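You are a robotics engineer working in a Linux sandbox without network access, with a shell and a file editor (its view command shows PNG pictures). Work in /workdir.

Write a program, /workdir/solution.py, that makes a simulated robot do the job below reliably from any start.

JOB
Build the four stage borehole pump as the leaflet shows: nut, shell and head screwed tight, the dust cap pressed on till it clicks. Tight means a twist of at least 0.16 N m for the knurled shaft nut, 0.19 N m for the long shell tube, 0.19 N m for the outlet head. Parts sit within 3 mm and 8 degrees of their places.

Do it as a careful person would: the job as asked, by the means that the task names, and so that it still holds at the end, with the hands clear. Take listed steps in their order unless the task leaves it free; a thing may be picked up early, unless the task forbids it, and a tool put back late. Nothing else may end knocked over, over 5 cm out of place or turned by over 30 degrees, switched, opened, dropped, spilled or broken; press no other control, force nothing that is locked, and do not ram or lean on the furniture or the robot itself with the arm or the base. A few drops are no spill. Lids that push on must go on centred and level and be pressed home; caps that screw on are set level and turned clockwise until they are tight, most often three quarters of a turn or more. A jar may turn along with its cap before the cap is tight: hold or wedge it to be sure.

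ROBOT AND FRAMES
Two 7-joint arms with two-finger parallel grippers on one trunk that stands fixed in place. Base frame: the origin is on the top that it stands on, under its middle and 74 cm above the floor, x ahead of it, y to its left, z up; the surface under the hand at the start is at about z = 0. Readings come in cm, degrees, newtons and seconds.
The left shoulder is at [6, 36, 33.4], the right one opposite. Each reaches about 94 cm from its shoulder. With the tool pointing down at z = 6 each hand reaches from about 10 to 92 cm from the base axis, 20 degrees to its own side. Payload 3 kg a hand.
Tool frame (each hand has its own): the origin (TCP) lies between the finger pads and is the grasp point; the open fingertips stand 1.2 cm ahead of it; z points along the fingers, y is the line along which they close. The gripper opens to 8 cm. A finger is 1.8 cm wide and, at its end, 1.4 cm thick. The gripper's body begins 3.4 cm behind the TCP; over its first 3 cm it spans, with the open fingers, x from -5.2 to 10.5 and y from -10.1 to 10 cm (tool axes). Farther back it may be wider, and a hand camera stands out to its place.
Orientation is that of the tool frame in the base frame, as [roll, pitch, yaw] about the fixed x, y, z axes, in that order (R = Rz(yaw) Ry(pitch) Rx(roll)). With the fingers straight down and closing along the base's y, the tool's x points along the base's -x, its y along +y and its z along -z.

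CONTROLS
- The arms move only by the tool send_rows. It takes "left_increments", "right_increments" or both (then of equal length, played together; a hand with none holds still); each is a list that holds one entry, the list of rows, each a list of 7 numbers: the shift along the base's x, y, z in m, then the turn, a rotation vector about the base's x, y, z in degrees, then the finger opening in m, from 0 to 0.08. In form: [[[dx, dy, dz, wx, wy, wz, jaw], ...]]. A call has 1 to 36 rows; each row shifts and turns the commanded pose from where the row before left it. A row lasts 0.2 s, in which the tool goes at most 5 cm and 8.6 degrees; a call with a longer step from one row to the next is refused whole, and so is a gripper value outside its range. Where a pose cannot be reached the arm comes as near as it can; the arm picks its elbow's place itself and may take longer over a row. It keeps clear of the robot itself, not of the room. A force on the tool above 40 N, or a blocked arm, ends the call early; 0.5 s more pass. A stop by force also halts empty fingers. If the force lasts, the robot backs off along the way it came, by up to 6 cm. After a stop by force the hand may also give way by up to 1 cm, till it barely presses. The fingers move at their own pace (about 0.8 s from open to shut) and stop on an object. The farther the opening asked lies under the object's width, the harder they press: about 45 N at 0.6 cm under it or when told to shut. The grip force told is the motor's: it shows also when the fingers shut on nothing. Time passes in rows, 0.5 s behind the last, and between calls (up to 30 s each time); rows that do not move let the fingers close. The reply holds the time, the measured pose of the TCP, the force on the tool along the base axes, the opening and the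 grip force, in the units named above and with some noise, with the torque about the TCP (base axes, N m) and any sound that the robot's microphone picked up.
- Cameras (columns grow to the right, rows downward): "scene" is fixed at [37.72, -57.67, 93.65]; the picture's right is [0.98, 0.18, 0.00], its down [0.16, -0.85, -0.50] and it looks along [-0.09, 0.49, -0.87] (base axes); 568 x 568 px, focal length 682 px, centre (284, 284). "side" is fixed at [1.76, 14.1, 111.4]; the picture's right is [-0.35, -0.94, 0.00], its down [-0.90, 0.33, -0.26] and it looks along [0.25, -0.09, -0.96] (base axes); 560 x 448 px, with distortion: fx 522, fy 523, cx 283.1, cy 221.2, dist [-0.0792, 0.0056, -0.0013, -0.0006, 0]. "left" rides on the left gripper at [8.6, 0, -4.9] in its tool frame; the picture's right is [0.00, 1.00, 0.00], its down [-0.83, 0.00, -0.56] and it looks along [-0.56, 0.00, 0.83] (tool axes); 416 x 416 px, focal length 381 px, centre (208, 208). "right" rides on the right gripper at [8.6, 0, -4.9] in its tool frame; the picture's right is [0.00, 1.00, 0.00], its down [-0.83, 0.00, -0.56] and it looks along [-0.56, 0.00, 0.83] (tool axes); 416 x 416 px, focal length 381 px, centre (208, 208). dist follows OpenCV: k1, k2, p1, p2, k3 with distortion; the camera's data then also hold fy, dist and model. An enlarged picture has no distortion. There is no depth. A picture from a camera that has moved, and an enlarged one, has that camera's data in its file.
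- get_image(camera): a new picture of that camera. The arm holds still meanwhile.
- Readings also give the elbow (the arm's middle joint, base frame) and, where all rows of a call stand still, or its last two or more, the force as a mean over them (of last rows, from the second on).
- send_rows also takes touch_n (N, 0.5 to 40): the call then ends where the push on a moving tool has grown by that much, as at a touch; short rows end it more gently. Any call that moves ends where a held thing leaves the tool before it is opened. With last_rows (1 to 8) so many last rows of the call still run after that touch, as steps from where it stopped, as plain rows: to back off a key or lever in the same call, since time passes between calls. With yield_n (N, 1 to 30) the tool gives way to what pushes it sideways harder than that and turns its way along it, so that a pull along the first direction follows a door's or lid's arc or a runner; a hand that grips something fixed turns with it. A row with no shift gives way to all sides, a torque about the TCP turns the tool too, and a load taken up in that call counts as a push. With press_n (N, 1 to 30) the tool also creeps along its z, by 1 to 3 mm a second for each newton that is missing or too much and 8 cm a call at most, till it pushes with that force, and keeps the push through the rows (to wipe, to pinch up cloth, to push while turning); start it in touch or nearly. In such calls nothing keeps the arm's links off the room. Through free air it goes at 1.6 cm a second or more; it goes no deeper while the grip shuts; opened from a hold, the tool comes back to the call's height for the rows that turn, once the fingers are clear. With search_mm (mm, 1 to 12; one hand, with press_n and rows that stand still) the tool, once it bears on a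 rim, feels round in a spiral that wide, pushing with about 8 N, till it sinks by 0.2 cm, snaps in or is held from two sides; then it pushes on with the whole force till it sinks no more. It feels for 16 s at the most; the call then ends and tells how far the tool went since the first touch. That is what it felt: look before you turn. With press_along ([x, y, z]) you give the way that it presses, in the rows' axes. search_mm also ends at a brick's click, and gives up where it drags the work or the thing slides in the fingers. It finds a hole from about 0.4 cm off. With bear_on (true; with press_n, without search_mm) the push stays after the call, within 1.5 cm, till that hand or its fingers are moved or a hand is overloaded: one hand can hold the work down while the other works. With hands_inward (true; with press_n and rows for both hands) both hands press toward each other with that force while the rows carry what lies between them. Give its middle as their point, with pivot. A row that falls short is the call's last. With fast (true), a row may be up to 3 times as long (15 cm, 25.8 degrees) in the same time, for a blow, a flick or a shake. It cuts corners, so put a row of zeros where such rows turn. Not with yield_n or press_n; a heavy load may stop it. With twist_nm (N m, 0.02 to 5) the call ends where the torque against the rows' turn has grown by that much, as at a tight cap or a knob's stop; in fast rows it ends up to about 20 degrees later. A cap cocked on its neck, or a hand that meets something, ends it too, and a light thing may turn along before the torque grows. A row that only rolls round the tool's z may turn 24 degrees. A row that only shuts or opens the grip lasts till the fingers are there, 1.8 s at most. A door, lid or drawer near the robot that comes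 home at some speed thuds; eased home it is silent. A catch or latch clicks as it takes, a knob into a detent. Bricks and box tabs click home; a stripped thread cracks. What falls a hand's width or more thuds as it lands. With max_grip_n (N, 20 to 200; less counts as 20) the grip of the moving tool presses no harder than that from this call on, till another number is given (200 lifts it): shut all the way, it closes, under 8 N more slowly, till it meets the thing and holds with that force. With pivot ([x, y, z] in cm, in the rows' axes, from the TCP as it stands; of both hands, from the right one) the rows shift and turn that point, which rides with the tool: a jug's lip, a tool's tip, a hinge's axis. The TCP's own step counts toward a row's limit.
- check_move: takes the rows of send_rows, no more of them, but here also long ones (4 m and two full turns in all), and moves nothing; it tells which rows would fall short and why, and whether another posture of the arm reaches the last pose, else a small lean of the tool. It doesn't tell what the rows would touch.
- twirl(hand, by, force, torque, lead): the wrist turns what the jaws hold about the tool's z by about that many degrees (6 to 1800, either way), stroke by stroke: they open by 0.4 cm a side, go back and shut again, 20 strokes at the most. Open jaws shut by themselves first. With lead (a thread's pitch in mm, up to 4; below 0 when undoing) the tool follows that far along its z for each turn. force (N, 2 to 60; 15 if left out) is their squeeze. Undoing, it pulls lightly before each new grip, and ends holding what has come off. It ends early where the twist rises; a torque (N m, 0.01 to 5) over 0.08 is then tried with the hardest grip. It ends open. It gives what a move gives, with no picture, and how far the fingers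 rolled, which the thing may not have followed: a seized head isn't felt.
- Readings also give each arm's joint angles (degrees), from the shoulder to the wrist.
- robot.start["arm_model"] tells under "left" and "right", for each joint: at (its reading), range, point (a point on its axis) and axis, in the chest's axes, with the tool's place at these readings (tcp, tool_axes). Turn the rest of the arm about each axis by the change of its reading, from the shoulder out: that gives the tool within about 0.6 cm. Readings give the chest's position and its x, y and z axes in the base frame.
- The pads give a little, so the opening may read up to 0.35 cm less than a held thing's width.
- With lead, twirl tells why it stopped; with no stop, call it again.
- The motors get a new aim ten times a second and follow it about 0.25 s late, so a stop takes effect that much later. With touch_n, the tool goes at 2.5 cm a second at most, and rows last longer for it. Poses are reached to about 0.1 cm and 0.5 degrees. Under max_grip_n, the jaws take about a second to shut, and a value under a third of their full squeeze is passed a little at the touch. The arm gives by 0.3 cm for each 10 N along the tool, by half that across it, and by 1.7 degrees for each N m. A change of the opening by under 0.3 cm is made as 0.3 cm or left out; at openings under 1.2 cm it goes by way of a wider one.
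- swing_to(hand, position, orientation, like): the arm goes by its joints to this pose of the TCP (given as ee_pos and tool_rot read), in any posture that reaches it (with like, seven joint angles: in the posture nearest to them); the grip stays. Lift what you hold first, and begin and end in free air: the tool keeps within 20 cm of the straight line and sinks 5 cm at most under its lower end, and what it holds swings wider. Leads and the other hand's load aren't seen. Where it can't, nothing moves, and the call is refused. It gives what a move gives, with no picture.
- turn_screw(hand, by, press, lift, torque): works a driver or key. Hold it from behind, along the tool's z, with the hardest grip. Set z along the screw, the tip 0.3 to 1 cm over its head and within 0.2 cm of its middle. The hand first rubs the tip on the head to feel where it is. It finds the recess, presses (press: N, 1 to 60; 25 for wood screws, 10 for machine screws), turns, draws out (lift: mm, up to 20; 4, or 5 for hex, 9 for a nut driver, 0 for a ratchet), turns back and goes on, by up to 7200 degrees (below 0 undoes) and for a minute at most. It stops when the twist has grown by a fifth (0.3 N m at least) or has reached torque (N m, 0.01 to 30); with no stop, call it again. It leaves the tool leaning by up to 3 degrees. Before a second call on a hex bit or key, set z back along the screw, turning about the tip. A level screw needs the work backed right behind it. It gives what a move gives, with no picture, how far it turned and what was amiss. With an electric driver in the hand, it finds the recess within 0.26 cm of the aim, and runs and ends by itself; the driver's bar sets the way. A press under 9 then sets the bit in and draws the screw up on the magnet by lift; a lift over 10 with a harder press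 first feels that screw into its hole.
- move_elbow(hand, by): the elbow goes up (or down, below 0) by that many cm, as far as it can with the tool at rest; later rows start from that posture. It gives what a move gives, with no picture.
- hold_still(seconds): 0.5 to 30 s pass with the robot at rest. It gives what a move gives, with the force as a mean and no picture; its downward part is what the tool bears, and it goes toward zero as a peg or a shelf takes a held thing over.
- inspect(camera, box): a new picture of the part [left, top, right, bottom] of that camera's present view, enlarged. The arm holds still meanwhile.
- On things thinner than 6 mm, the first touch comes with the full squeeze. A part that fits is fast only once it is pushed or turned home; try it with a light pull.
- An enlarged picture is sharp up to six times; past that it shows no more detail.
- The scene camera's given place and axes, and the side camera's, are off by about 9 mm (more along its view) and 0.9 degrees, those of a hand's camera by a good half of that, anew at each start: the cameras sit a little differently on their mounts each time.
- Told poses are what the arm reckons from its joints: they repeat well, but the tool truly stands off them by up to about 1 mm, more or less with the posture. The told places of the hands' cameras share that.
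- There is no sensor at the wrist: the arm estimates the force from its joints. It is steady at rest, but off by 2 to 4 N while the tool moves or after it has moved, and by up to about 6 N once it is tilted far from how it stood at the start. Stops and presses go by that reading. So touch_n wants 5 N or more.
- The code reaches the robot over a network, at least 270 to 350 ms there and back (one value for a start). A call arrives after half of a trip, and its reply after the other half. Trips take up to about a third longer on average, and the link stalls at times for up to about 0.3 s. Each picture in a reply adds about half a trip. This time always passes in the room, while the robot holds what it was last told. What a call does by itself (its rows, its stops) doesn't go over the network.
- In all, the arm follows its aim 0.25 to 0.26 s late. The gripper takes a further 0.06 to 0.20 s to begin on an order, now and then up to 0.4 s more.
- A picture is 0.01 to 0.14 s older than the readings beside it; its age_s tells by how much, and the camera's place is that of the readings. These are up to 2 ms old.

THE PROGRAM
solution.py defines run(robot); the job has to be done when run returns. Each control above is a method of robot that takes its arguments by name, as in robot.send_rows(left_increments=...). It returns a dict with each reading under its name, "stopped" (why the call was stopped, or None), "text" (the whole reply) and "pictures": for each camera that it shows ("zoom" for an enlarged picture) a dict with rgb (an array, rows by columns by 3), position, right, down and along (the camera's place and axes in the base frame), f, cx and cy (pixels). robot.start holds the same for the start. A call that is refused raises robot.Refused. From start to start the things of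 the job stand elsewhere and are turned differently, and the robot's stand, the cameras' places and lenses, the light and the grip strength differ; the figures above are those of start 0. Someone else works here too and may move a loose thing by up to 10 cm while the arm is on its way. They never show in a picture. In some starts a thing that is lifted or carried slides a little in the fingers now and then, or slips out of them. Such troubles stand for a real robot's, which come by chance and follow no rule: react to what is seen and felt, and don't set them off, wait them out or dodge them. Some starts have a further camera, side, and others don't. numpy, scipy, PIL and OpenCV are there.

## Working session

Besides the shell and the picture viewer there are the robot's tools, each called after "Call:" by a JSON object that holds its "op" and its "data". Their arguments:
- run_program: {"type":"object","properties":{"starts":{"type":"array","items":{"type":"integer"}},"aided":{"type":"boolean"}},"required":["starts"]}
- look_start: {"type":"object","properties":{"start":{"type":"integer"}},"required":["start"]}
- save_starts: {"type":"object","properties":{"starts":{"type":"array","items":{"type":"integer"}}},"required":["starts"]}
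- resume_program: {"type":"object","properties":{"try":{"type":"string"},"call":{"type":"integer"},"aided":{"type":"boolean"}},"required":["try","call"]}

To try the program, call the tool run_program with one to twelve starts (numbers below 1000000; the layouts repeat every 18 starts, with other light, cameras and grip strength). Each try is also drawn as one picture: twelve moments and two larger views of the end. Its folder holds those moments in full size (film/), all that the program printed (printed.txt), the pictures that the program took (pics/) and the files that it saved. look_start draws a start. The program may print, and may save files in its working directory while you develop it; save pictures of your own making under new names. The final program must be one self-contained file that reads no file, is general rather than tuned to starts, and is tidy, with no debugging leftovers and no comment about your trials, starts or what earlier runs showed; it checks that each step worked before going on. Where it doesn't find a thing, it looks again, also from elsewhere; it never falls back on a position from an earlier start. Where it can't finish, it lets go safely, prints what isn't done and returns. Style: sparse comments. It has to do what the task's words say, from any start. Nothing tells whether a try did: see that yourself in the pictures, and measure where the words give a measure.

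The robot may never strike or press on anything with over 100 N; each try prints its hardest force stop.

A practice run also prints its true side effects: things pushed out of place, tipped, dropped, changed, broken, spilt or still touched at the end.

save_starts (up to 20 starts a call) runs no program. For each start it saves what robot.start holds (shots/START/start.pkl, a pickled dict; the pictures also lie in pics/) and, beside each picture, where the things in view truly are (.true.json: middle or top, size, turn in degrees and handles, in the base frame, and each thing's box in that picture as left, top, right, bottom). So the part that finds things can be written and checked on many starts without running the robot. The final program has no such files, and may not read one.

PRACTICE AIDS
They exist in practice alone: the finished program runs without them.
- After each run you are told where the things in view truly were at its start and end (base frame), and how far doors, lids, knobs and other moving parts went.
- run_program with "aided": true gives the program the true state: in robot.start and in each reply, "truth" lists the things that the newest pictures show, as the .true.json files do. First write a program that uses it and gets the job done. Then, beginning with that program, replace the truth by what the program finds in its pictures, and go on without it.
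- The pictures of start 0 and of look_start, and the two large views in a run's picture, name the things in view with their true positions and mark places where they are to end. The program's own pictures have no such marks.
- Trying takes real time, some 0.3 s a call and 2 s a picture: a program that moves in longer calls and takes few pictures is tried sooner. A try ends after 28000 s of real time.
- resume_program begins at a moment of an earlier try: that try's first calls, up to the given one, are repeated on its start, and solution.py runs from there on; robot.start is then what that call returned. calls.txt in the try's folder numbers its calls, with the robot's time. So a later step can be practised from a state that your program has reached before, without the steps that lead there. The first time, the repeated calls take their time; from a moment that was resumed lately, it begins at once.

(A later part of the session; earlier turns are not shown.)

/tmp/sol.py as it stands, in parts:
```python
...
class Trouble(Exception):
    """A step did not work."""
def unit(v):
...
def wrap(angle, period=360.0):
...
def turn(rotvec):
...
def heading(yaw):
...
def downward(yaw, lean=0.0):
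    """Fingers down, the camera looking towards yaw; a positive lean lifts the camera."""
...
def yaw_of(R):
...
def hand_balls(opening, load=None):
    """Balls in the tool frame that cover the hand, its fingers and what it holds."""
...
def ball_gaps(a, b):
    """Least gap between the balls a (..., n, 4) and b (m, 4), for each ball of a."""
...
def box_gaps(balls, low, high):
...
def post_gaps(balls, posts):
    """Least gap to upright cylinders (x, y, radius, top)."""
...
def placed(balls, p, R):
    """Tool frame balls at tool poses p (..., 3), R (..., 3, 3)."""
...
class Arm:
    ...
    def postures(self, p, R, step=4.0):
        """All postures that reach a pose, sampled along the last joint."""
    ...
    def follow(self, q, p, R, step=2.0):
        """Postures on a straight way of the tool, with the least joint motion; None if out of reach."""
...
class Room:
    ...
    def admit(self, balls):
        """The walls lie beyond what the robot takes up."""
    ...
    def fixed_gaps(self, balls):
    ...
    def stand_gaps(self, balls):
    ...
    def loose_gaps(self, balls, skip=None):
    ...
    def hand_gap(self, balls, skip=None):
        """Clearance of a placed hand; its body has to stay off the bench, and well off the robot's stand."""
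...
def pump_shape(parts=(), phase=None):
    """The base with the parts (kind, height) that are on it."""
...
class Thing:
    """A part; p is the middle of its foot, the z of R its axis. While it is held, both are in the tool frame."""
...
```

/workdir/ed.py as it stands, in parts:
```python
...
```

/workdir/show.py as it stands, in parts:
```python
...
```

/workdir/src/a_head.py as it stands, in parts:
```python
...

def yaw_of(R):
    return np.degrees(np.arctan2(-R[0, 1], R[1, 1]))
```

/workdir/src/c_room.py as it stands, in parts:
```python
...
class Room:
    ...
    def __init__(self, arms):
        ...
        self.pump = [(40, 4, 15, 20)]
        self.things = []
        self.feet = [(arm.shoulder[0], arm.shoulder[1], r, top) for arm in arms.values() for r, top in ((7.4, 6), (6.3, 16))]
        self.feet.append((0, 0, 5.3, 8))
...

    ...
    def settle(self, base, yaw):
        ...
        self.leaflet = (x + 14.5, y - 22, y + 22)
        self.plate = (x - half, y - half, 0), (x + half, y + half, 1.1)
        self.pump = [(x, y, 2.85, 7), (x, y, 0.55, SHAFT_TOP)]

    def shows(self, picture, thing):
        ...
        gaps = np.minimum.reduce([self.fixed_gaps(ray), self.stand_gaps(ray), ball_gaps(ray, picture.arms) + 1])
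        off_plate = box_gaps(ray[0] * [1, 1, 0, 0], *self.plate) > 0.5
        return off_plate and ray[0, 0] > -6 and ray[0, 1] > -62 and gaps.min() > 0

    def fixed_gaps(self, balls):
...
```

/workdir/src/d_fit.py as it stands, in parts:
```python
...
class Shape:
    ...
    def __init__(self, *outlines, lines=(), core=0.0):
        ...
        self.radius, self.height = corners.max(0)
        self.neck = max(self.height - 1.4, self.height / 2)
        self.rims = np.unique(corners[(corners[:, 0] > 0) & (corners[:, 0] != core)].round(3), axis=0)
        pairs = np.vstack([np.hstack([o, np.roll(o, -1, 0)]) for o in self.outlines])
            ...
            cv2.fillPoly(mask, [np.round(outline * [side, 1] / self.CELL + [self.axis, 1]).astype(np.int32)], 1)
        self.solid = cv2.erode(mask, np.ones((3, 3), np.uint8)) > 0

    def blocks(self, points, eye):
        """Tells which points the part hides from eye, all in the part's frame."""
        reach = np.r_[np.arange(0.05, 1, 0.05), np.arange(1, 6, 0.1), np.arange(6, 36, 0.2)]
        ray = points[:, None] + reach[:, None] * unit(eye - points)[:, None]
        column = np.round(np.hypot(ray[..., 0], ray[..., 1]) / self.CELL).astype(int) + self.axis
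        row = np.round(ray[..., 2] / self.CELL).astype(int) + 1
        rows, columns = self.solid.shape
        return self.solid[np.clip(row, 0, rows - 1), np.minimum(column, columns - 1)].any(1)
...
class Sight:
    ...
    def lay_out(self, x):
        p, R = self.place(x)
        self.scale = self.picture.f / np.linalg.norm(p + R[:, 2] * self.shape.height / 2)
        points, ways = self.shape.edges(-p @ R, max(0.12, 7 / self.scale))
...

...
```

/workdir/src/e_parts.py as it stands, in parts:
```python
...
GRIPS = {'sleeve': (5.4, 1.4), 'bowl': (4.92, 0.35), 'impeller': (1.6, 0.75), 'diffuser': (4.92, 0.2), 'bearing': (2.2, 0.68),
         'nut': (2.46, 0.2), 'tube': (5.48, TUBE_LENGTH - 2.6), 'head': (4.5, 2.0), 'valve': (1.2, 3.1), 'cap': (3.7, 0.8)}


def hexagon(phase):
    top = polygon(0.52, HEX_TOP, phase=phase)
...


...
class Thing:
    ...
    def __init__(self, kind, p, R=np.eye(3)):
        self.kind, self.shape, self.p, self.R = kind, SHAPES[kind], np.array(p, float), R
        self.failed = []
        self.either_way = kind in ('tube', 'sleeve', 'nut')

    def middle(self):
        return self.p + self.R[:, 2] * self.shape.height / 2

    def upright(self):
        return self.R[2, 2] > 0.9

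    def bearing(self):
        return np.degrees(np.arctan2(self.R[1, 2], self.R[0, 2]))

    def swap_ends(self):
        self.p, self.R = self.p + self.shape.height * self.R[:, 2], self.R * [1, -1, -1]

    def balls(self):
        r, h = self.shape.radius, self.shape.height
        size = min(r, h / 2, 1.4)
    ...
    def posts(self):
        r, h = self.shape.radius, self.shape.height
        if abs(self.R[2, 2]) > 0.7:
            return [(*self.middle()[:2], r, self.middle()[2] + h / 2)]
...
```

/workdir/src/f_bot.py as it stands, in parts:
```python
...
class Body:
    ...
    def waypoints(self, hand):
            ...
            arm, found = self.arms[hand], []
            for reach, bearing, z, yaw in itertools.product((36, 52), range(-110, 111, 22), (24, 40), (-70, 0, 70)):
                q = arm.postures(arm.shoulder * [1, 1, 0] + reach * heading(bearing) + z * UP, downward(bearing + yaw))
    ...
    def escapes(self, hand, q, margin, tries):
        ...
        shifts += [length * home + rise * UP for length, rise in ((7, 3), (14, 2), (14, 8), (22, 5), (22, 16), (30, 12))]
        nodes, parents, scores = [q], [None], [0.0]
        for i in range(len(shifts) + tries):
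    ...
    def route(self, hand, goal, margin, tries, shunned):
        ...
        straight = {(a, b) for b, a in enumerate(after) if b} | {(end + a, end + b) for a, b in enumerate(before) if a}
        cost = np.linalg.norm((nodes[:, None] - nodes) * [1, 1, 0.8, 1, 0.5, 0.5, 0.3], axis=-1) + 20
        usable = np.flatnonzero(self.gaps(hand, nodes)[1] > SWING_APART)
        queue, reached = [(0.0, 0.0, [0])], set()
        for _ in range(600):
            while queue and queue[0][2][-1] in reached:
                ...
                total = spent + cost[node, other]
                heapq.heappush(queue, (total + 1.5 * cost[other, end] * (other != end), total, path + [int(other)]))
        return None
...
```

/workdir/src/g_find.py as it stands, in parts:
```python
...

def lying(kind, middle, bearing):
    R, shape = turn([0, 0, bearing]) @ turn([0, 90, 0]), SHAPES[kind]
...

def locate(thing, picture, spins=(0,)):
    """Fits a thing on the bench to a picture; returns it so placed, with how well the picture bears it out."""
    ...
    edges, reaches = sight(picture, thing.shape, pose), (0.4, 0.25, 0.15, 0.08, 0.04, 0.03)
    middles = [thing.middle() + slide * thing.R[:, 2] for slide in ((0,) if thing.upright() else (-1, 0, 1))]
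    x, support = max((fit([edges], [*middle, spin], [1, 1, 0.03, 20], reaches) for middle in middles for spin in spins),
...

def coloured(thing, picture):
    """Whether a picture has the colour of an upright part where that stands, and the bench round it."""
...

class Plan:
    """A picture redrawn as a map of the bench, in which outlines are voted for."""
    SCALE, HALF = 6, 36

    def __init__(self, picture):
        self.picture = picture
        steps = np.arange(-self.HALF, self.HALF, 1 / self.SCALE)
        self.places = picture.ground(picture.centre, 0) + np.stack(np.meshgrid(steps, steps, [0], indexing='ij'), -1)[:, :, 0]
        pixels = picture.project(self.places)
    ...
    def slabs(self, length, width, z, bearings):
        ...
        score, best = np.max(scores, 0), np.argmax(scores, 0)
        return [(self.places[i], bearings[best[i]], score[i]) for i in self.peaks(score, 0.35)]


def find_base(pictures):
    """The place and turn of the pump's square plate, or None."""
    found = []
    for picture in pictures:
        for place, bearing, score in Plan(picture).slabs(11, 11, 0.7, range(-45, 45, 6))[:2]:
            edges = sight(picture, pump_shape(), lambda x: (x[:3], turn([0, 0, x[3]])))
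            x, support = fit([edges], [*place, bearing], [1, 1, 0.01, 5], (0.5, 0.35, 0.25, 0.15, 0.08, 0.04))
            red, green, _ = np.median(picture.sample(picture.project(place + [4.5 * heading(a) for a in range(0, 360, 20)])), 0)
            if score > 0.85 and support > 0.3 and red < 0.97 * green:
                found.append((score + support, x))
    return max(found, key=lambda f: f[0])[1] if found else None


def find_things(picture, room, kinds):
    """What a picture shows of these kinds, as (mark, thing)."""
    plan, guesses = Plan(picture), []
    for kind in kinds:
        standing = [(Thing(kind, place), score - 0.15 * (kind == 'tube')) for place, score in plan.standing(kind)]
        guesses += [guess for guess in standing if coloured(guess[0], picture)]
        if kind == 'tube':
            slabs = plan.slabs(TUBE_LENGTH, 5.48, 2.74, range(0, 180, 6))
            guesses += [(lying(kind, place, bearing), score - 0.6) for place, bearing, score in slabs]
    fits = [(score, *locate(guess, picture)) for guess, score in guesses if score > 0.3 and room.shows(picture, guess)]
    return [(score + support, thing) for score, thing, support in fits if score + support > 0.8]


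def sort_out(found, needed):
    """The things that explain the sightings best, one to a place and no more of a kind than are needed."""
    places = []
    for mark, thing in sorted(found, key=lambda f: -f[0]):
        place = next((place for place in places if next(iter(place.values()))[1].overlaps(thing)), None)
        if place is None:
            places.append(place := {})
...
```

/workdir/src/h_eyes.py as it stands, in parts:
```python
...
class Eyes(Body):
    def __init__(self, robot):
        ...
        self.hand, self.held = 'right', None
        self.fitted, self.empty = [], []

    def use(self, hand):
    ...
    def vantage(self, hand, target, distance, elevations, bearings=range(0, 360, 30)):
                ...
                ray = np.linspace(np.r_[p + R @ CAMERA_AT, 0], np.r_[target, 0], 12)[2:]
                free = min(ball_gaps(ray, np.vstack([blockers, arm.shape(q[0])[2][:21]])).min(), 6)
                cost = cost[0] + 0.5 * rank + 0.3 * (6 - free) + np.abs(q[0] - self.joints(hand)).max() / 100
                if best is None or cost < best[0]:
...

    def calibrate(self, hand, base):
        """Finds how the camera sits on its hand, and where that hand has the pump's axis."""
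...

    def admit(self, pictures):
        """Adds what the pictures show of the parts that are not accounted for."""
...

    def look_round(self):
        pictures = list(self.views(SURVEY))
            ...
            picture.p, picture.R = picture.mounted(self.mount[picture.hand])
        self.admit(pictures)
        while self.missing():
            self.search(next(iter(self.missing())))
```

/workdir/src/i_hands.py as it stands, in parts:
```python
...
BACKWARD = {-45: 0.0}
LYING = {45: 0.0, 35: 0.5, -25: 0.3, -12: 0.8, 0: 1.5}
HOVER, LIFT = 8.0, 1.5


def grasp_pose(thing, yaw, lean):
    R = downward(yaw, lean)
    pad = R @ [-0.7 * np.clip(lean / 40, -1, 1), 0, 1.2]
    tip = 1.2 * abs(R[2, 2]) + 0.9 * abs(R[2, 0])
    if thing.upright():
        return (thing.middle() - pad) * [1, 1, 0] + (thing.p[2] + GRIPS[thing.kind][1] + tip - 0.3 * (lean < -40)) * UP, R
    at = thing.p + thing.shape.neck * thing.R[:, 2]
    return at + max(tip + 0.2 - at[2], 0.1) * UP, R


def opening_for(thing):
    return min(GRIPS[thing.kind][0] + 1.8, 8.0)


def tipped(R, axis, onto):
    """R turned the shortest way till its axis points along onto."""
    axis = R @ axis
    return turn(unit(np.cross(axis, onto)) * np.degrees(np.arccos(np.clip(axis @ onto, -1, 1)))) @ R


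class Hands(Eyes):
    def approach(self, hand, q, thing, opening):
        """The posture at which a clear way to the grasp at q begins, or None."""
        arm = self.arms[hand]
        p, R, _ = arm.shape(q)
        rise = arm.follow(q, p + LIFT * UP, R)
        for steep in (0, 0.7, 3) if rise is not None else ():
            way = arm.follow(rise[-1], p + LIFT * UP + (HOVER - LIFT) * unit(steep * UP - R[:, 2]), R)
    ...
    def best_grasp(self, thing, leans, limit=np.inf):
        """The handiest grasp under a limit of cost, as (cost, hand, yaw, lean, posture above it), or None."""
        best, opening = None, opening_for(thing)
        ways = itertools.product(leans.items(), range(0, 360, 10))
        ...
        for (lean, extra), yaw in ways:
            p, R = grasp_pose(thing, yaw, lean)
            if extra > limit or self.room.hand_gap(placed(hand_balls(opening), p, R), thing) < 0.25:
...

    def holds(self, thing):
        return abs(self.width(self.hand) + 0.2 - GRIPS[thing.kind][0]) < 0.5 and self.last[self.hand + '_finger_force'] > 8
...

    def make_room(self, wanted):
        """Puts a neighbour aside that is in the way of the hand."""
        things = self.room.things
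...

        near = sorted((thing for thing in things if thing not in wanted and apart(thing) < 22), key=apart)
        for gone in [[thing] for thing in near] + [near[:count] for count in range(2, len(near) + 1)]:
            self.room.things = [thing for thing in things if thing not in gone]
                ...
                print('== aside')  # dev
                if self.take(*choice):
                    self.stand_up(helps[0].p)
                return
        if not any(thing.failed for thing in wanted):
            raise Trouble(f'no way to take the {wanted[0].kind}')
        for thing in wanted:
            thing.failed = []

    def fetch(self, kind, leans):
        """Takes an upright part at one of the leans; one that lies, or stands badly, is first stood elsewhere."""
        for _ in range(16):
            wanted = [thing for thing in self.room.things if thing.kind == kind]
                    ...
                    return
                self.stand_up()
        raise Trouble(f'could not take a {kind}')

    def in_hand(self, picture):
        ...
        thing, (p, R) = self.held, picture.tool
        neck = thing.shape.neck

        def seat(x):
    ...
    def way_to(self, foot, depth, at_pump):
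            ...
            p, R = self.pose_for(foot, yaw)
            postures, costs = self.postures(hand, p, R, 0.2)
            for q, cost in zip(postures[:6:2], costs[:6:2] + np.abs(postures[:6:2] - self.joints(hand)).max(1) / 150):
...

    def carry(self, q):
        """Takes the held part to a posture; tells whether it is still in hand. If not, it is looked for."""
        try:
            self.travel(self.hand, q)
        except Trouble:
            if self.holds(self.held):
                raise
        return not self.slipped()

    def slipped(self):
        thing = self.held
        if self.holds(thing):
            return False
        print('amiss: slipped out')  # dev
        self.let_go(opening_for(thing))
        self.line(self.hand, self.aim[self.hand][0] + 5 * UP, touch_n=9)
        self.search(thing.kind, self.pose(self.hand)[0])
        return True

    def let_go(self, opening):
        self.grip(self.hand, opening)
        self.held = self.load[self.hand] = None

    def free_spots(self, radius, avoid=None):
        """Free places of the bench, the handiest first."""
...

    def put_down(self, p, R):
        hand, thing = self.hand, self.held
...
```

```bash
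cd /workdir; cp -r src keep/src_035; cat > /tmp/e.py <<'EOF'
from ed import *
# ---- shapes and things
sub('d_fit','''        self.neck = max(self.height - 1.4, self.height / 2)
''','''        self.corners = corners
''')
sub('d_fit','''        self.solid = cv2.erode(mask, np.ones((3, 3), np.uint8)) > 0
''','''        self.solid = cv2.erode(mask, np.ones((3, 3), np.uint8)) > 0
        cells = (np.argwhere(self.solid) - [1, self.axis]) * self.CELL
        self.body = np.array([r * heading(137.5 * i) + z * UP for i, (z, r) in enumerate(cells[::len(cells) // 150 + 1])])

    def sag(self, R):
        """How far under the middle the lowest point lies, with the axis along the z of R."""
        r, z = self.corners.T
        return (r * np.hypot(R[0, 2], R[1, 2]) + (self.height / 2 - z) * R[2, 2]).max()
''')
sub('e_parts','''def hexagon(phase):''','''# The width and the height at which a part is taken that does not stand upright, and the tilts at which it may lie.
WAISTS = {'sleeve': (5.4, 1.4, 90), 'bowl': (4.92, 0.9, 90, 180), 'impeller': (3.7, 0.3, 90, 131, 180), 'nut': (2.46, 0.6, 90),
          'diffuser': (4.92, 0.6, 90, 180), 'bearing': (4.7, 0.35, 144, 180), 'tube': (5.48, TUBE_LENGTH - 1.4, 90),
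          'head': (5.48, 1.1, 103, 180), 'valve': (1.2, 2.9, 100), 'cap': (3.7, 1.3, 90, 180)}


def hexagon(phase):''')
sub('e_parts','''(3.7, 0.8)}


# The width and''','''(3.7, 0.8)}
# The width and''')
cut('e_parts','''        self.failed = []
''','''    def bearing(self)''','''        self.failed = []
        self.either_way = kind in ('tube', 'sleeve', 'nut')
        self.studied, self.floor = False, 0.0

    def middle(self):
        return self.p + self.R[:, 2] * self.shape.height / 2

    def tilt(self):
        return np.degrees(np.arccos(np.clip(self.R[2, 2], -1, 1)))

    def upright(self):
        return self.tilt() < 4

    def span(self):
        return (GRIPS if self.upright() else WAISTS)[self.kind][0]

''')
cut('e_parts','''        if abs(self.R[2, 2]) > 0.7:''',None,'''        top = self.middle()[2] + self.shape.sag(self.R * [1, -1, -1])
        if abs(self.R[2, 2]) > 0.95:
            return [(*self.middle()[:2], r, top)]
        ends = np.linspace(min(r / 2, h / 2), max(h - r / 2, h / 2), int(h / r) + 1)
        return [(*(self.p + t * self.R[:, 2])[:2], 1.1 * r, top) for t in ends]


def resting(kind, middle, tilt, bearing):
    R, shape = turn([0, 0, bearing]) @ turn([0, tilt, 0]), SHAPES[kind]
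    return Thing(kind, np.r_[middle[:2], shape.sag(R)] - R[:, 2] * shape.height / 2, R)


''')
# ---- finding
cut('g_find','def lying(','def locate(','')
sub('g_find',"lying(kind, place, bearing)","resting(kind, place, 90, bearing)")
sub('g_find',"((0,) if thing.upright() else (-1, 0, 1))","((-1, 0, 1) if thing.kind == 'tube' and thing.tilt() > 45 else (0,))")
cut('g_find','def coloured(','class Plan:','''def tinted(kind, face, picture):
    bench = np.median(picture.tone[::4, ::4], (0, 1))
    if kind == 'impeller' and face[1] < 1.1 * bench[1] or kind == 'bowl' and face[1] > 1.35 * bench[1]:
        return False
    return all(low < value < high for value, (low, high) in zip((face[::2] - face[1]) / (face[1] + bench[1]), FACES[kind][0]))


def coloured(thing, picture):
    """Whether a picture has the colour of an upright part where that stands, and the bench round it."""
    def colour(radius, z):
        return np.median(picture.sample(picture.project(thing.p + [radius * heading(a) + z * UP for a in range(0, 360, 15)])), 0)

    def like_bench(rgb):
        return np.log(rgb[2] / rgb[0] * bench[0] / bench[2]) < 0.22

    _, radius, z = FACES[thing.kind]
    face, bench = colour(radius, z), np.median(picture.tone[::4, ::4], (0, 1))
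    if thing.kind == 'sleeve':
        return like_bench(face)
    if thing.kind in ('nut', 'impeller') and not like_bench(colour(thing.shape.radius + 0.35, z)):
        return False
    return tinted(thing.kind, face, picture)


def plausible(thing, picture):
    """Whether a part in any pose has its colour in a picture; steel mirrors what is round it."""
    face = np.median(picture.sample(picture.project(thing.p + thing.shape.body @ thing.R.T)), 0)
    return thing.kind in ('sleeve', 'tube', 'nut') or tinted(thing.kind, face, picture)


''')
sub('g_find','''    SCALE, HALF = 6, 36

    def __init__(self, picture):
        self.picture = picture
        steps = np.arange(-self.HALF, self.HALF, 1 / self.SCALE)
''','''
    def __init__(self, picture, scale=6, half=36):
        self.picture, self.scale = picture, scale
        steps = np.arange(-half * scale, half * scale) / scale
''')
sub('g_find','self.SCALE','self.scale',0)
sub('g_find','''def find_base(''','''def find_base(''')
sub('g_find','''        return [(self.places[i], bearings[best[i]], score[i]) for i in self.peaks(score, 0.35)]
''','''        return [(self.places[i], bearings[best[i]], score[i]) for i in self.peaks(score, 0.35)]

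    def cells(self, points):
        eye = self.picture.p
        return (eye + (points - eye) * eye[2] / (eye[2] - points[..., 2:]) - self.places[0, 0])[..., :2] * self.scale

    def blank(self, shape, p, R):
        """Wipes out a thing that is accounted for."""
        points = [p + R @ ((r + 0.35) * heading(a) + z * UP) for r, z in shape.rims for a in range(0, 360, 20)]
        hull = cv2.convexHull(np.round(self.cells(np.array(points))[:, ::-1]).astype(np.int32))
        self.edges[cv2.fillConvexPoly(np.zeros(self.grey.shape, np.uint8), hull, 1) > 0] = 0

    def sweep(self, kind, tilts, places, reach):
        """For each way that a part may rest, where within reach of each place its edges fit best, as (score, thing)."""
        size = int(self.scale * (1.6 * np.hypot(SHAPES[kind].radius, SHAPES[kind].height / 2) + 0.5))
        border = size + int(reach * self.scale)
        edges = cv2.GaussianBlur(self.edges.astype(np.float32), (0, 0), 0.7)
        step = 10 if kind == 'tube' else 20
        poses = [(tilt, bearing) for tilt in tilts for bearing in range(0, 360, step if tilt % 180 else 360)]
        found = []
        for place, (tilt, bearing) in itertools.product(places, poses):
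            thing = resting(kind, place, tilt, bearing)
            points, ways = thing.shape.edges((self.picture.p - thing.p) @ thing.R, 0.3)
            at, ahead = (self.cells(thing.p + (points + lead * ways) @ thing.R.T) for lead in (0, 0.01))
            x, y = unit(ahead - at).T
            middle = np.round(self.cells(thing.middle())).astype(int)
            kernel = np.zeros((2 * size + 1, 2 * size + 1, 2), np.float32)
            np.add.at(kernel, tuple(np.clip(np.round(at - middle).astype(int) + size, 0, 2 * size).T), np.stack([y * y - x * x, -2 * x * y], -1))
            patch = cv2.warpAffine(edges, np.float32([[1, 0, border - middle[1]], [0, 1, border - middle[0]]]), (2 * border + 1,) * 2)
            score = cv2.matchTemplate(patch, kernel, cv2.TM_CCORR) / len(at)
            shift = np.array(np.unravel_index(np.argmax(score), score.shape)) - (border - size)
            thing.p[:2] += shift / self.scale * (1 - thing.middle()[2] / self.picture.p[2])
            found.append((score.max(), thing))
        return sorted(found, key=lambda f: -f[0])
''')
sub('g_find','''def sort_out(''','''def find_strays(picture, room, kind, known):
    """Where a picture seems to show a part in any pose, the likeliest first; known are (shape, p, R) of other things."""
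    plan = Plan(picture)
    for body in known:
        plan.blank(*body)
    tiles = [place for place in plan.places[36::60, 36::60].reshape(-1, 3) if picture.inside(picture.project(place), -30)]
    strays = []
    for score, guess in plan.sweep(kind, (0, *WAISTS[kind][2:]), tiles, 5.5):
        if score > 0.15 and not any(guess.overlaps(other) for _, other in strays) and room.shows(picture, guess) and plausible(guess, picture):
            strays.append((score, guess))
    return strays


def posed(kind, pictures, place, covers):
    """The pose of a part near a place that close pictures bear out best, with how well they do."""
    shape, tilts = SHAPES[kind], (0, 22, *WAISTS[kind][2:], *([158] if 180 in WAISTS[kind] else []))
    guesses = []
    for picture in pictures:
        ranked = Plan(picture, 10, 14).sweep(kind, tilts, [place], 3)
        guesses += [next(thing for _, thing in ranked if abs(thing.tilt() - tilt) < 1) for tilt in tilts] + [thing for _, thing in ranked[1:3]]

    def refined(guess):
        def pose(x):
            R = turn(x[3:]) @ guess.R
            return guess.middle() + x[:3] - R[:, 2] * shape.height / 2, R

        x, support = fit([sight(picture, shape, pose, *covers) for picture in pictures], np.zeros(6), [1, 1, 0.5, 15, 15, 15],
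                         (0.35, 0.2, 0.12, 0.07, 0.04, 0.03))
        return Thing(kind, *pose(x)), support

    fits = [refined(guess) for guess in guesses]
    print('   poses', sorted({(round(s, 2), round(t.tilt())) for t, s in fits})[::-1][:7])  # dev
    return max(fits, key=lambda result: result[1])


def sort_out(''')
sub('g_find',"if score > 0.3 and room.shows(picture, guess)]","if score > 0.3 and room.shows(picture, guess)\n            and room.off_plate(guess) > 0.5]")
sub('c_room','''        off_plate = box_gaps(ray[0] * [1, 1, 0, 0], *self.plate) > 0.5
        return off_plate and ray[0, 0] > -6 and ray[0, 1] > -62 and gaps.min() > 0
''','''        return ray[0, 0] > -6 and ray[0, 1] > -62 and gaps.min() > 0

    def off_plate(self, thing):
        return box_gaps(np.r_[thing.middle()[:2], 0, 0], *self.plate)
''')
EOF
python3 - < /tmp/e.py; grep -n "pump" src/c_room.py src/i_hands.py src/h_eyes.py | head -30; python3 show.py 035_start22 '^(1[0-9]|2[0-9]|3[0-9]|4[0-9]):' 4 350
```

```text
src/c_room.py:13:        self.pump = [(40, 4, 15, 20)]
src/c_room.py:28:        """The leaflet leans behind the pump, and the walls lie beyond it."""
src/c_room.py:34:        self.pump = [(x, y, 2.85, 7), (x, y, 0.55, SHAFT_TOP)]
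src/c_room.py:53:        return np.minimum.reduce([gaps, box_gaps(balls, *self.plate), post_gaps(balls, self.pump)])
src/i_hands.py:216:    def way_to(self, foot, depth, at_pump):
src/i_hands.py:225:                if way is not None and self.sweep_gap(way, at_pump) > (0.5 if at_pump else 0.2):
src/i_hands.py:230:    def sweep_gap(self, way, at_pump):
src/i_hands.py:231:        """Clearance of the arm without its load; at the pump the hand may come near to that."""
src/i_hands.py:232:        pump, load = self.room.pump, self.load[self.hand]
src/i_hands.py:233:        self.room.pump, self.load[self.hand] = [(*pump[0][:2], 0, 0)] if at_pump else pump, None
src/i_hands.py:235:        self.room.pump, self.load[self.hand] = pump, load
src/h_eyes.py:67:        """Finds how the camera sits on its hand, and where that hand has the pump's axis."""
src/h_eyes.py:82:        x, support = fit(sights(pump_shape()), guess, leeway, (0.7, 0.5, 0.35, 0.25, 0.15, 0.1, 0.06))
src/h_eyes.py:88:        x, support = fit(sights(pump_shape((), self.phase)), x, leeway, (0.06, 0.04, 0.03), guess)
src/h_eyes.py:91:            raise Trouble(f'the {hand} camera does not make out the pump base')
src/h_eyes.py:137:            raise Trouble('the pump base is nowhere to be seen')
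12
```

View /workdir/v/a.png

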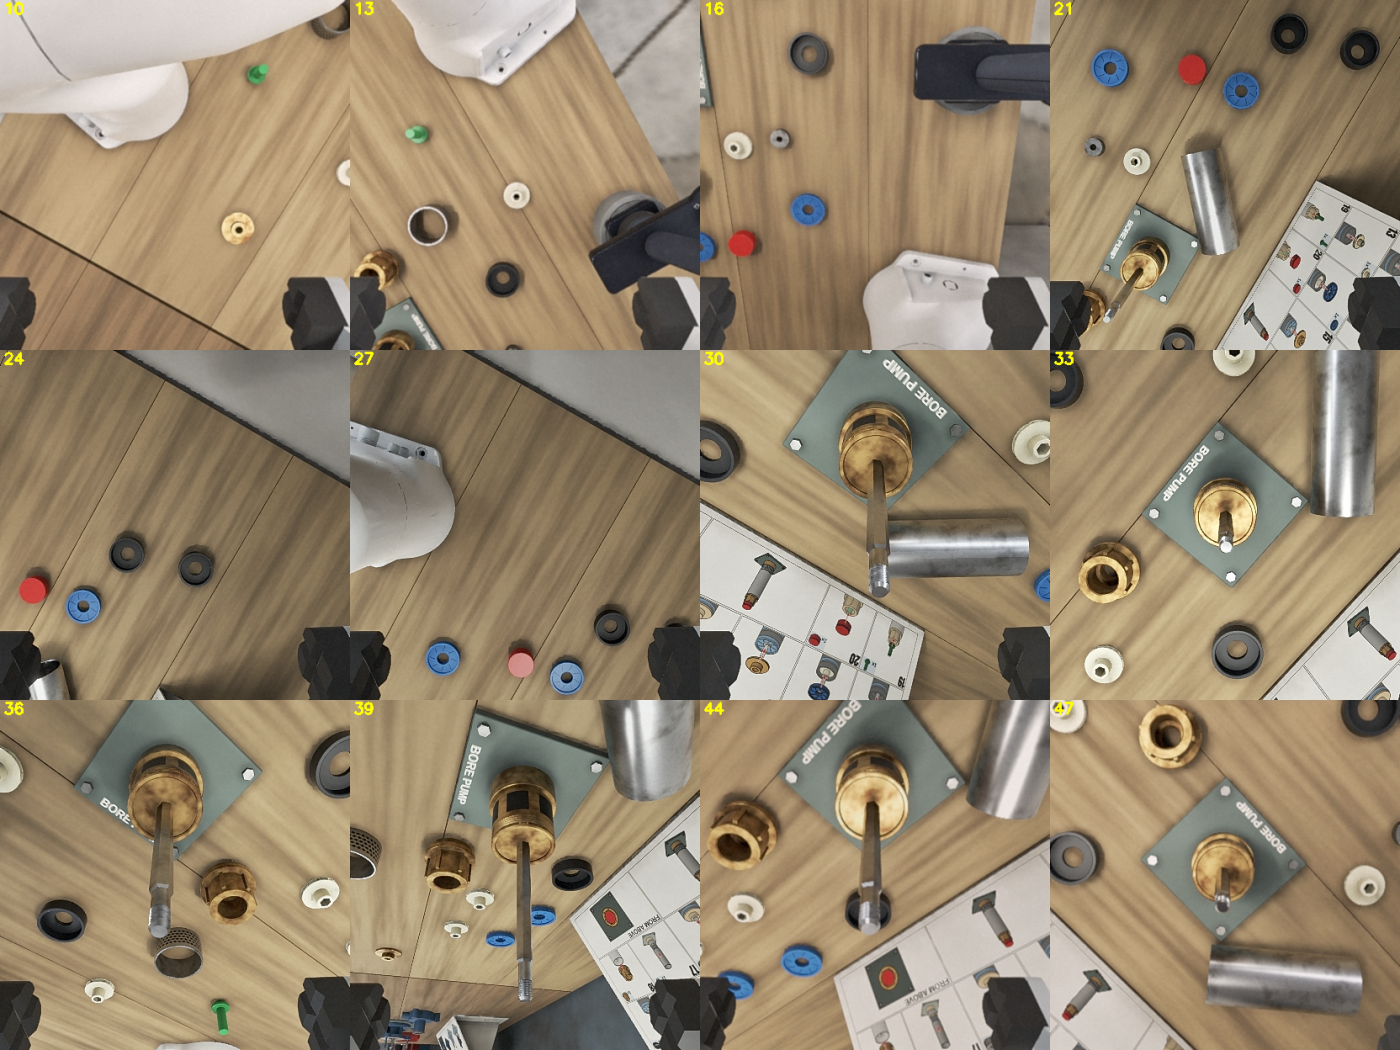

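```bash
cd /workdir; cat > /tmp/e.py <<'EOF'
from ed import *
# ---- room
sub('c_room',"self.plate = (x - half, y - half, 0), (x + half, y + half, 1.1)","self.plate = (x - half, y - half, 0), (x + half, y + half, 0.55)\n        self.bolts = [(*(base + 6.2 * heading(yaw + a))[:2], 0.5, 1.0) for a in range(45, 360, 90)]")
sub('c_room',"        self.things = []\n","        self.bolts, self.things = [], []\n")
sub('c_room',"post_gaps(balls, self.pump)])","post_gaps(balls, self.pump + self.bolts)])")
# ---- routes
sub('f_bot',"itertools.product((36, 52), range(-110, 111, 22), (24, 40), (-70, 0, 70))","itertools.product((36, 52), range(-110, 111, 22), (15, 26, 40), (-70, 0, 70))")
sub('f_bot','''        nodes, parents, scores = [q]''','''        if self.load[hand] is not None:
            shifts += [8 * heading(bearing) for bearing in range(0, 360, 60)]
        nodes, parents, scores = [q]''')
sub('f_bot','''axis=-1) + 20
''','''axis=-1) + 20
        if self.load[hand] is not None:
            cost += 4 * np.maximum(arm.shape(nodes)[0][:, 2] - 18, 0)
''')
sub('f_bot',"total + 1.5 * cost[other, end] * (other != end)","total + 1.3 * cost[other, end] * (other != end)")
# ---- eyes
sub('h_eyes',"        self.fitted, self.empty = [], []\n","        self.fitted, self.pump = [], pump_shape()\n")
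sub('h_eyes','''                free = min(ball_gaps(ray, np.vstack([blockers, arm.shape(q[0])[2][:21]])).min(), 6)
''','''                free = min(ball_gaps(ray, np.vstack([blockers, arm.shape(q[0])[2][:21]])).min(), 6,
                           3 * self.room.fixed_gaps(ray[:-2]).min())
''')
sub('h_eyes','''    def calibrate(''','''    def two_views(self, hand, target, distance, elevations, half):
        """Enlarged pictures of a place from two sides, or from one if the arm gets to no other."""
        self.vantage(hand, target, distance, elevations, range(0, 360, 20))
        pictures = [self.snap(hand, target, half)]
        try:
            self.vantage(hand, target, distance, elevations, yaw_of(self.pose(hand)[1]) + np.array([-110, -90, -70, 70, 90, 110]))
        except Trouble:
            return pictures
        return pictures + [self.snap(hand, target, half)]

    def calibrate(''')
cut('h_eyes','''    def admit(self, pictures):''','''    def look_round(''','''    def sightings(self, pictures, kinds):
        """What the pictures show, in the usual poses, of parts that are not accounted for."""
        return [(mark, thing) for picture in pictures for mark, thing in find_things(picture, self.room, kinds)
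                if not any(thing.overlaps(other) for other in self.room.things)]

    def bodies(self):
        return [(self.pump, self.base[self.hand], np.eye(3))] + [(thing.shape, thing.p, thing.R) for thing in self.room.things]

    def study(self, guess):
        """Looks closely at where a part seems to be; returns it as it rests there, or None."""
        size = np.hypot(guess.shape.radius, guess.shape.height / 2)
        for hand in (self.hand, HANDS[self.hand == 'left']):
            try:
                pictures = self.two_views(hand, guess.middle(), 17 + 2 * size, (58, 70, 48, 85), size + 3)
                break
            except Trouble:
                continue
        else:
            return None
        covers = [body for body in self.bodies() if np.linalg.norm(body[1] - guess.middle()) < size + body[0].height + 3]
        thing, support = posed(guess.kind, pictures, guess.middle(), covers)
        middle = thing.middle()
        low = middle[2] - thing.shape.sag(thing.R)
        print('studied', thing.kind, middle.round(2), 'tilt', round(thing.tilt()), 'to', round(thing.bearing()), 'low', round(low, 2),  # dev
              round(support, 2), [plausible(thing, picture) for picture in pictures])  # dev
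        known = any(np.linalg.norm(other.middle() - middle) < 0.8 for other in self.room.things if other.kind == thing.kind)
        if support < 0.4 or known or not -0.5 < low < 5 or not any(plausible(thing, picture) for picture in pictures):
            return None
        if abs(thing.R[2, 2]) > 0.997:
            thing.R = tipped(thing.R, UP, np.sign(thing.R[2, 2]) * UP)
        thing.floor = max(low * (low > 0.3), 0.7 * (self.room.off_plate(thing) < 1.2))
        thing.p = middle - low * (low <= 0.3) * UP - thing.R[:, 2] * thing.shape.height / 2
        thing.studied = True
        return thing

    def search(self, kind, near=None):
        """Looks for a part that is missing, first round a place."""
        views, dismissed = SURVEY + SECOND_LOOK, []
        if near is not None:
            views = sorted(views, key=lambda view: np.hypot(view[1] - near[0], view[2] - near[1]))
            views = [(self.hand, *near[:2])] + views[:2] + [(HANDS[self.hand == 'left'], *near[:2])] + views[2:]
        for picture in self.views(views):
            guesses = sorted(self.sightings([picture], [kind]), key=lambda found: -found[0])[:2]
            strays = find_strays(picture, self.room, kind, self.bodies())
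            print('strays', kind, [(round(s, 2), t.middle().round(1).tolist(), round(t.tilt())) for s, t in guesses + strays[:4]])  # dev
            for _, guess in guesses + strays[:2]:
                if not any(guess.overlaps(other) for other in dismissed):
                    thing = self.study(guess)
                    if thing:
                        self.room.things.append(thing)
                        return
                    dismissed.append(guess)
        raise Trouble(f'a {kind} is nowhere to be seen')

    def look_again(self, thing):
        """Finds out where and how a part really rests."""
        self.room.things.remove(thing)
        seen = self.study(thing)
        if seen is None:
            return self.search(thing.kind, thing.middle())
        if seen.either_way and not seen.upright() and seen.R[:, 2] @ thing.R[:, 2] < 0:
            seen.swap_ends()
        seen.either_way, seen.failed = thing.either_way, thing.failed
        self.room.things.append(seen)

''')
sub('h_eyes','''        self.admit(pictures)
''','''        self.room.things = sort_out(self.sightings(pictures, NEEDED), NEEDED)
        print('found', len(self.room.things), self.missing())  # dev
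''')
# ---- hands
s=open('/workdir/src/i_hands.py').read(); i=s.index('def tipped'); j=s.index('class Hands'); t=s[i:j]
sub('i_hands',t,''); sub('a_head','def yaw_of',t+'def yaw_of')
sub('i_hands',"LYING = {45: 0.0, 35: 0.5, -25: 0.3, -12: 0.8, 0: 1.5}\n","")
cut('i_hands','''def grasp_pose(''','''class Hands''','''def grasp_pose(thing, yaw, lean):
    R = downward(yaw, lean)
    pad = R @ [-0.7 * np.clip(lean / 40, -1, 1), 0, 1.2] * [1, 1, 0]
    tip = 1.2 * abs(R[2, 2]) + 0.9 * abs(R[2, 0])
    if thing.upright():
        return thing.middle() * [1, 1, 0] - pad + (thing.p[2] + GRIPS[thing.kind][1] + tip - 0.3 * (lean < -40)) * UP, R
    waist = thing.p + WAISTS[thing.kind][1] * thing.R[:, 2]
    return waist + max(thing.floor + 0.2 + tip - waist[2], 0.1) * (UP - pad / tip), R


def righting_grasps(thing):
    """Grasps of a part that is not upright, as (cost, yaw, lean); those cost least that let it be set down the straightest."""
    tilt = thing.tilt()
    low, high = (-60, 90) if thing.kind == 'tube' else (-32, 58)
    sides = itertools.product(range(0, 360, 10), (-1, 1)) if tilt > 175 else [(thing.bearing(), -1), (thing.bearing() + 180, 1)]
    for (yaw, sense), lean in itertools.product(sides, (-31, -27, -12, 0, 20, 35, 45, 50, 56)):
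        after = lean + sense * tilt
        short = max(low - after, after - high, 0)
        if short < 125 and ball_gaps(placed(HAND_BALLS, *grasp_pose(thing, yaw, lean)), thing.balls()).min() > -0.2:
            yield short / 6 + abs(after) / 60 + 0.4 * (not -30 < lean < 48), yaw, lean


def opening_for(span):
    return min(span + 1.8, 8.0)


''')
sub('i_hands','''class Hands(Eyes):
''','''class Hands(Eyes):
    span = 0.0

''')
cut('i_hands','''        best, opening = None, opening_for(thing)''','''            p, R = grasp_pose(thing, yaw, lean)''','''        best, opening = None, opening_for(thing.span())
        ways = [(extra, yaw, lean) for lean, extra in leans.items() for yaw in range(0, 360, 10)]
        for extra, yaw, lean in ways if thing.upright() else sorted(righting_grasps(thing)):
''')
cut('i_hands','''    def holds(self, thing):''','''    def make_room(''','''    def holds(self):
        return abs(self.width(self.hand) + 0.2 - self.span) < 0.5 and self.last[self.hand + '_finger_force'] > 8

    def take(self, thing, grasp):
        """One try at a grasp; tells whether the thing is in hand."""
        _, hand, yaw, lean, above = grasp
        print('==', thing.kind, thing.p.round(1), round(thing.tilt()), np.round(grasp[0], 2), hand, round(yaw), lean, above.round())  # dev
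        thing.failed.append((hand, yaw, lean))
        self.span = thing.span()
        try:
            self.use(hand)
            self.grip(hand, opening_for(self.span))
            self.travel(hand, above)
        except Trouble:
            print('amiss: no way')  # dev
            return False
        picture = self.snap(hand, thing.middle(), np.hypot(thing.shape.radius, thing.shape.height / 2) + 1.5)
        seen, support = locate(thing, picture, range(0, 60, 12) if thing.kind == 'impeller' and thing.upright() else [0])
        print('located', thing.kind, seen.middle().round(2), (seen.middle() - thing.middle()).round(2), round(support, 2))  # dev
        if support < (0.27 if thing.studied or thing.kind == 'tube' else 0.5):
            print('amiss: unseen')  # dev
            self.look_again(thing)
            return False
        thing.p, thing.R = seen.p, seen.R
        if 4 <= thing.tilt() <= 175:
            yaw += wrap(thing.bearing() - yaw, 180)
        p, R = grasp_pose(thing, yaw, lean)
        hover, goal = self.aim[hand][0], p + picture.drift
        if not self.reachable(hand, goal + LIFT * UP, goal):
            print('amiss: barred')  # dev
            return False
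        if self.line(hand, goal + LIFT * UP, R, 1.0, touch_n=9) or self.line(hand, goal, R, 0.5, touch_n=9):
            print('amiss: blocked')  # dev
            self.line(hand, hover)
            return False
        self.trim(hand, goal, R)
        self.grip(hand, 0, max_grip_n=200)
        if self.holds():
            thing.failed.pop()
            self.rows(hand, [np.r_[LIFT / 3 * UP, 0, 0, 0]] * 3)
        if self.holds():
            self.line(hand, hover, step=1.5)
        if not self.holds():
            print('amiss: lost')  # dev
            self.grip(hand, opening_for(self.span))
            self.line(hand, hover)
            self.look_again(thing)
            return False
        self.room.things.remove(thing)
        thing.p, thing.R = (thing.p - p) @ R, R.T @ thing.R
        self.held, self.load[hand] = thing, thing.balls()
        return True

    def drag(self, thing):
        """Draws a part towards the open bench with the closed fingertips on its top."""
        top = thing.posts()[0][3]
        start = thing.middle() * [1, 1, 0] + max(top - 1.2, thing.floor + 0.5) * UP

        def room(shift):
            balls = np.array([[*(start + t * shift)[:2], 3, thing.shape.radius] for t in np.linspace(0, 1, 7)])
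            gaps = np.minimum.reduce([self.room.fixed_gaps(balls), self.room.stand_gaps(balls), self.room.loose_gaps(balls, thing) + 2])
            return min(gaps[-1], 7) + 4 * min(gaps.min() - min(gaps[0], 0), 0) - np.linalg.norm(start + shift - [34, 0, 0]) / 10

        shifts = sorted((8 * heading(bearing) for bearing in range(0, 360, 20)), key=room, reverse=True)[:4]
        for shift, lean, hand in itertools.product(shifts, (0, 20, -20, 35, -27, 45), (self.hand, HANDS[self.hand == 'left'])):
            for yaw in range(0, 360, 15):
                R = downward(yaw, lean)
                p = start - R @ [-0.7 * np.clip(lean / 40, -1, 1), 0, 1.2]
                if self.room.hand_gap(placed(hand_balls(0), p, R), thing) < 0.2:
                    continue
                for q in self.postures(hand, p, R, 0.2, skip=thing, opening=0, alone=True)[0][:1]:
                    way, above = self.arms[hand].follow(q, p + shift, R), self.approach(hand, q, thing, 0)
                    if way is None or above is None or self.gaps(hand, way, thing, 0, True)[0].min() < 0.1:
                        continue
                    print('== drag', thing.kind, shift.round(1), hand, yaw, lean)  # dev
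                    self.use(hand)
                    self.grip(hand, 0)
                    self.travel(hand, above)
                    self.line(hand, p + 2 * UP, R, 1.0, touch_n=9)
                    self.line(hand, p * [1, 1, 0] + (thing.floor + 1.7) * UP, R, 0.2, touch_n=6)
                    self.rows(hand, [np.zeros(6)] * 3 + [np.r_[shift / 24, 0, 0, 0]] * 24, press_n=7, press_along=[0, 0, -1])
                    self.line(hand, self.aim[hand][0] + 6 * UP)
                    self.grip(hand, 8)
                    thing.p, thing.failed = thing.p + shift, []
                    return self.look_again(thing)
        if not thing.failed:
            raise Trouble(f'no way to take the {thing.kind}')
        thing.failed = []

''')
cut('i_hands','''                if self.take(*choice):
                    self.stand_up(helps[0].p)''','''    def fetch(''','''                if self.take(*choice):
                    self.set_down(avoid=helps[0].p)
                return
        self.drag(wanted[0])

''')
sub('i_hands','''        """Puts a neighbour aside that is in the way of the hand."""''','''        """Puts a neighbour aside that is in the way of the hand, or else draws the part out of its place."""''')
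sub('i_hands','''        near = sorted((thing for thing in things if thing not in wanted and apart(thing) < 22), key=apart)
''','''        near = sorted((thing for thing in things if thing not in wanted and apart(thing) < 22), key=apart)[:6]
''')
sub('i_hands','''                self.stand_up()
        raise Trouble(f'could not take''','''                self.set_down()
        raise Trouble(f'could not take''')
sub('i_hands',"for _ in range(16):","for _ in range(24):")
sub('i_hands',"        neck = thing.shape.neck\n","        neck = np.clip(([0, 0, 0.5] - thing.p) @ thing.R[:, 2], 0, thing.shape.height)\n")
cut('i_hands','''    def way_to(''','''            postures, costs = self.postures(hand, p, R, 0.2)''','''    def way_to(self, pose, depth, at_pump):
        """The handiest yaw, and a posture from which the hand can be lowered by depth to pose(yaw), or None."""
        hand, best = self.hand, None
        arm = self.arms[hand]
        for yaw in range(0, 360, 20):
            p, R = pose(yaw)
            p = p + depth * UP
''')
sub('i_hands',"if self.holds(self.held):","if self.holds():")
cut('i_hands','''    def carry(''','''    def free_spots(''','''    def carry(self, q):
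        """Takes the held part to a posture; tells whether it is still in hand."""
        try:
            self.travel(self.hand, q)
        except Trouble:
            if self.holds():
                raise
        return self.holds()

    def let_go(self, opening):
        self.grip(self.hand, opening)
        self.held = self.load[self.hand] = None

    def give_up(self):
        """Opens and lifts a hand that has lost its part; returns where that happened."""
        print('amiss: slipped out')  # dev
        self.let_go(opening_for(self.span))
        self.line(self.hand, self.aim[self.hand][0] + 5 * UP, touch_n=9)
        return self.pose(self.hand)[0]

''')
cut('i_hands','''    def put_down(''',None,'''    def landing(self, tilt):
        """The hand's turn that brings the held part nearest to a tilt on the bench, the height of the part's middle, and the miss."""
        thing, balls = self.held, hand_balls(self.span)
        spare = np.where(np.arange(len(balls)) < len(HAND_BALLS), 0.45, 0.0)

        def option(R):
            sag = thing.shape.sag(R @ thing.R)
            drop = max(((thing.middle() - balls[:, :3]) @ R[2] + balls[:, 3] + spare).max() - sag, 0)
            return R, sag + drop, abs(np.degrees(np.arccos(np.clip(R[2] @ thing.R[:, 2], -1, 1))) - tilt) + 25 * drop

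        turns = [downward(0, lean) for lean in range(-60, 96)]
        turns += [tipped(R, thing.R[:, 2], UP) for R in turns if R[2] @ thing.R[:, 2] > 0.99]
        return min(map(option, turns), key=lambda option: option[2])

    def set_down(self, tilt=0, avoid=None):
        """Puts the held part on a free place of the bench, as near to a tilt as the hand allows."""
        hand, thing = self.hand, self.held

        def pose(yaw):
            turned = turn([0, 0, yaw]) @ R
            return spot + height * UP - turned @ thing.middle(), turned

        self.in_hand(self.snap(hand))
        R, height, miss = self.landing(tilt)
        for spot in self.free_spots(max(thing.shape.radius, thing.shape.height / 2 * (tilt + miss > 10)), avoid):
            way = self.way_to(pose, 5, False)
            if way:
                break
        else:
            raise Trouble(f'no place for the {thing.kind}')
        if self.carry(way[1]):
            self.in_hand(self.snap(hand))
            R, height, miss = self.landing(tilt)
            p, R = pose(way[0])
            print('set down', thing.kind, spot, 'tilt', round(np.degrees(np.arccos(np.clip(R[2] @ thing.R[:, 2], -1, 1)))), 'miss', round(miss, 1))  # dev
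            self.line(hand, p + 1.2 * UP, R, 1.0, touch_n=9)
        if not self.holds():
            return self.search(thing.kind, self.give_up())
        self.line(hand, p - 0.6 * (miss < 3) * UP, R, 0.2, touch_n=6)
        self.let_go(opening_for(self.span))
        self.line(hand, self.aim[hand][0] + 0.7 * UP)
        self.line(hand, p + 3 * UP - 6 * R[:, 2])
        thing.p, thing.R = p + R @ thing.p, R @ thing.R
        thing.failed, thing.studied, thing.floor = [], False, 0.0
        self.room.things.append(thing)
        if tilt:
            thing.swap_ends()
            thing.either_way = False
        if miss >= 3:
            self.look_again(thing)


''')
EOF
python3 - < /tmp/e.py; sed -n '/def sweep_gap/,/def carry/p' src/i_hands.py
```

```text
    def sweep_gap(self, way, at_pump):
        """Clearance of the arm without its load; at the pump the hand may come near to that."""
        pump, load = self.room.pump, self.load[self.hand]
        self.room.pump, self.load[self.hand] = [(*pump[0][:2], 0, 0)] if at_pump else pump, None
        gap = self.gaps(self.hand, way)[0].min()
        self.room.pump, self.load[self.hand] = pump, load
        return gap

    def carry(self, q):
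```

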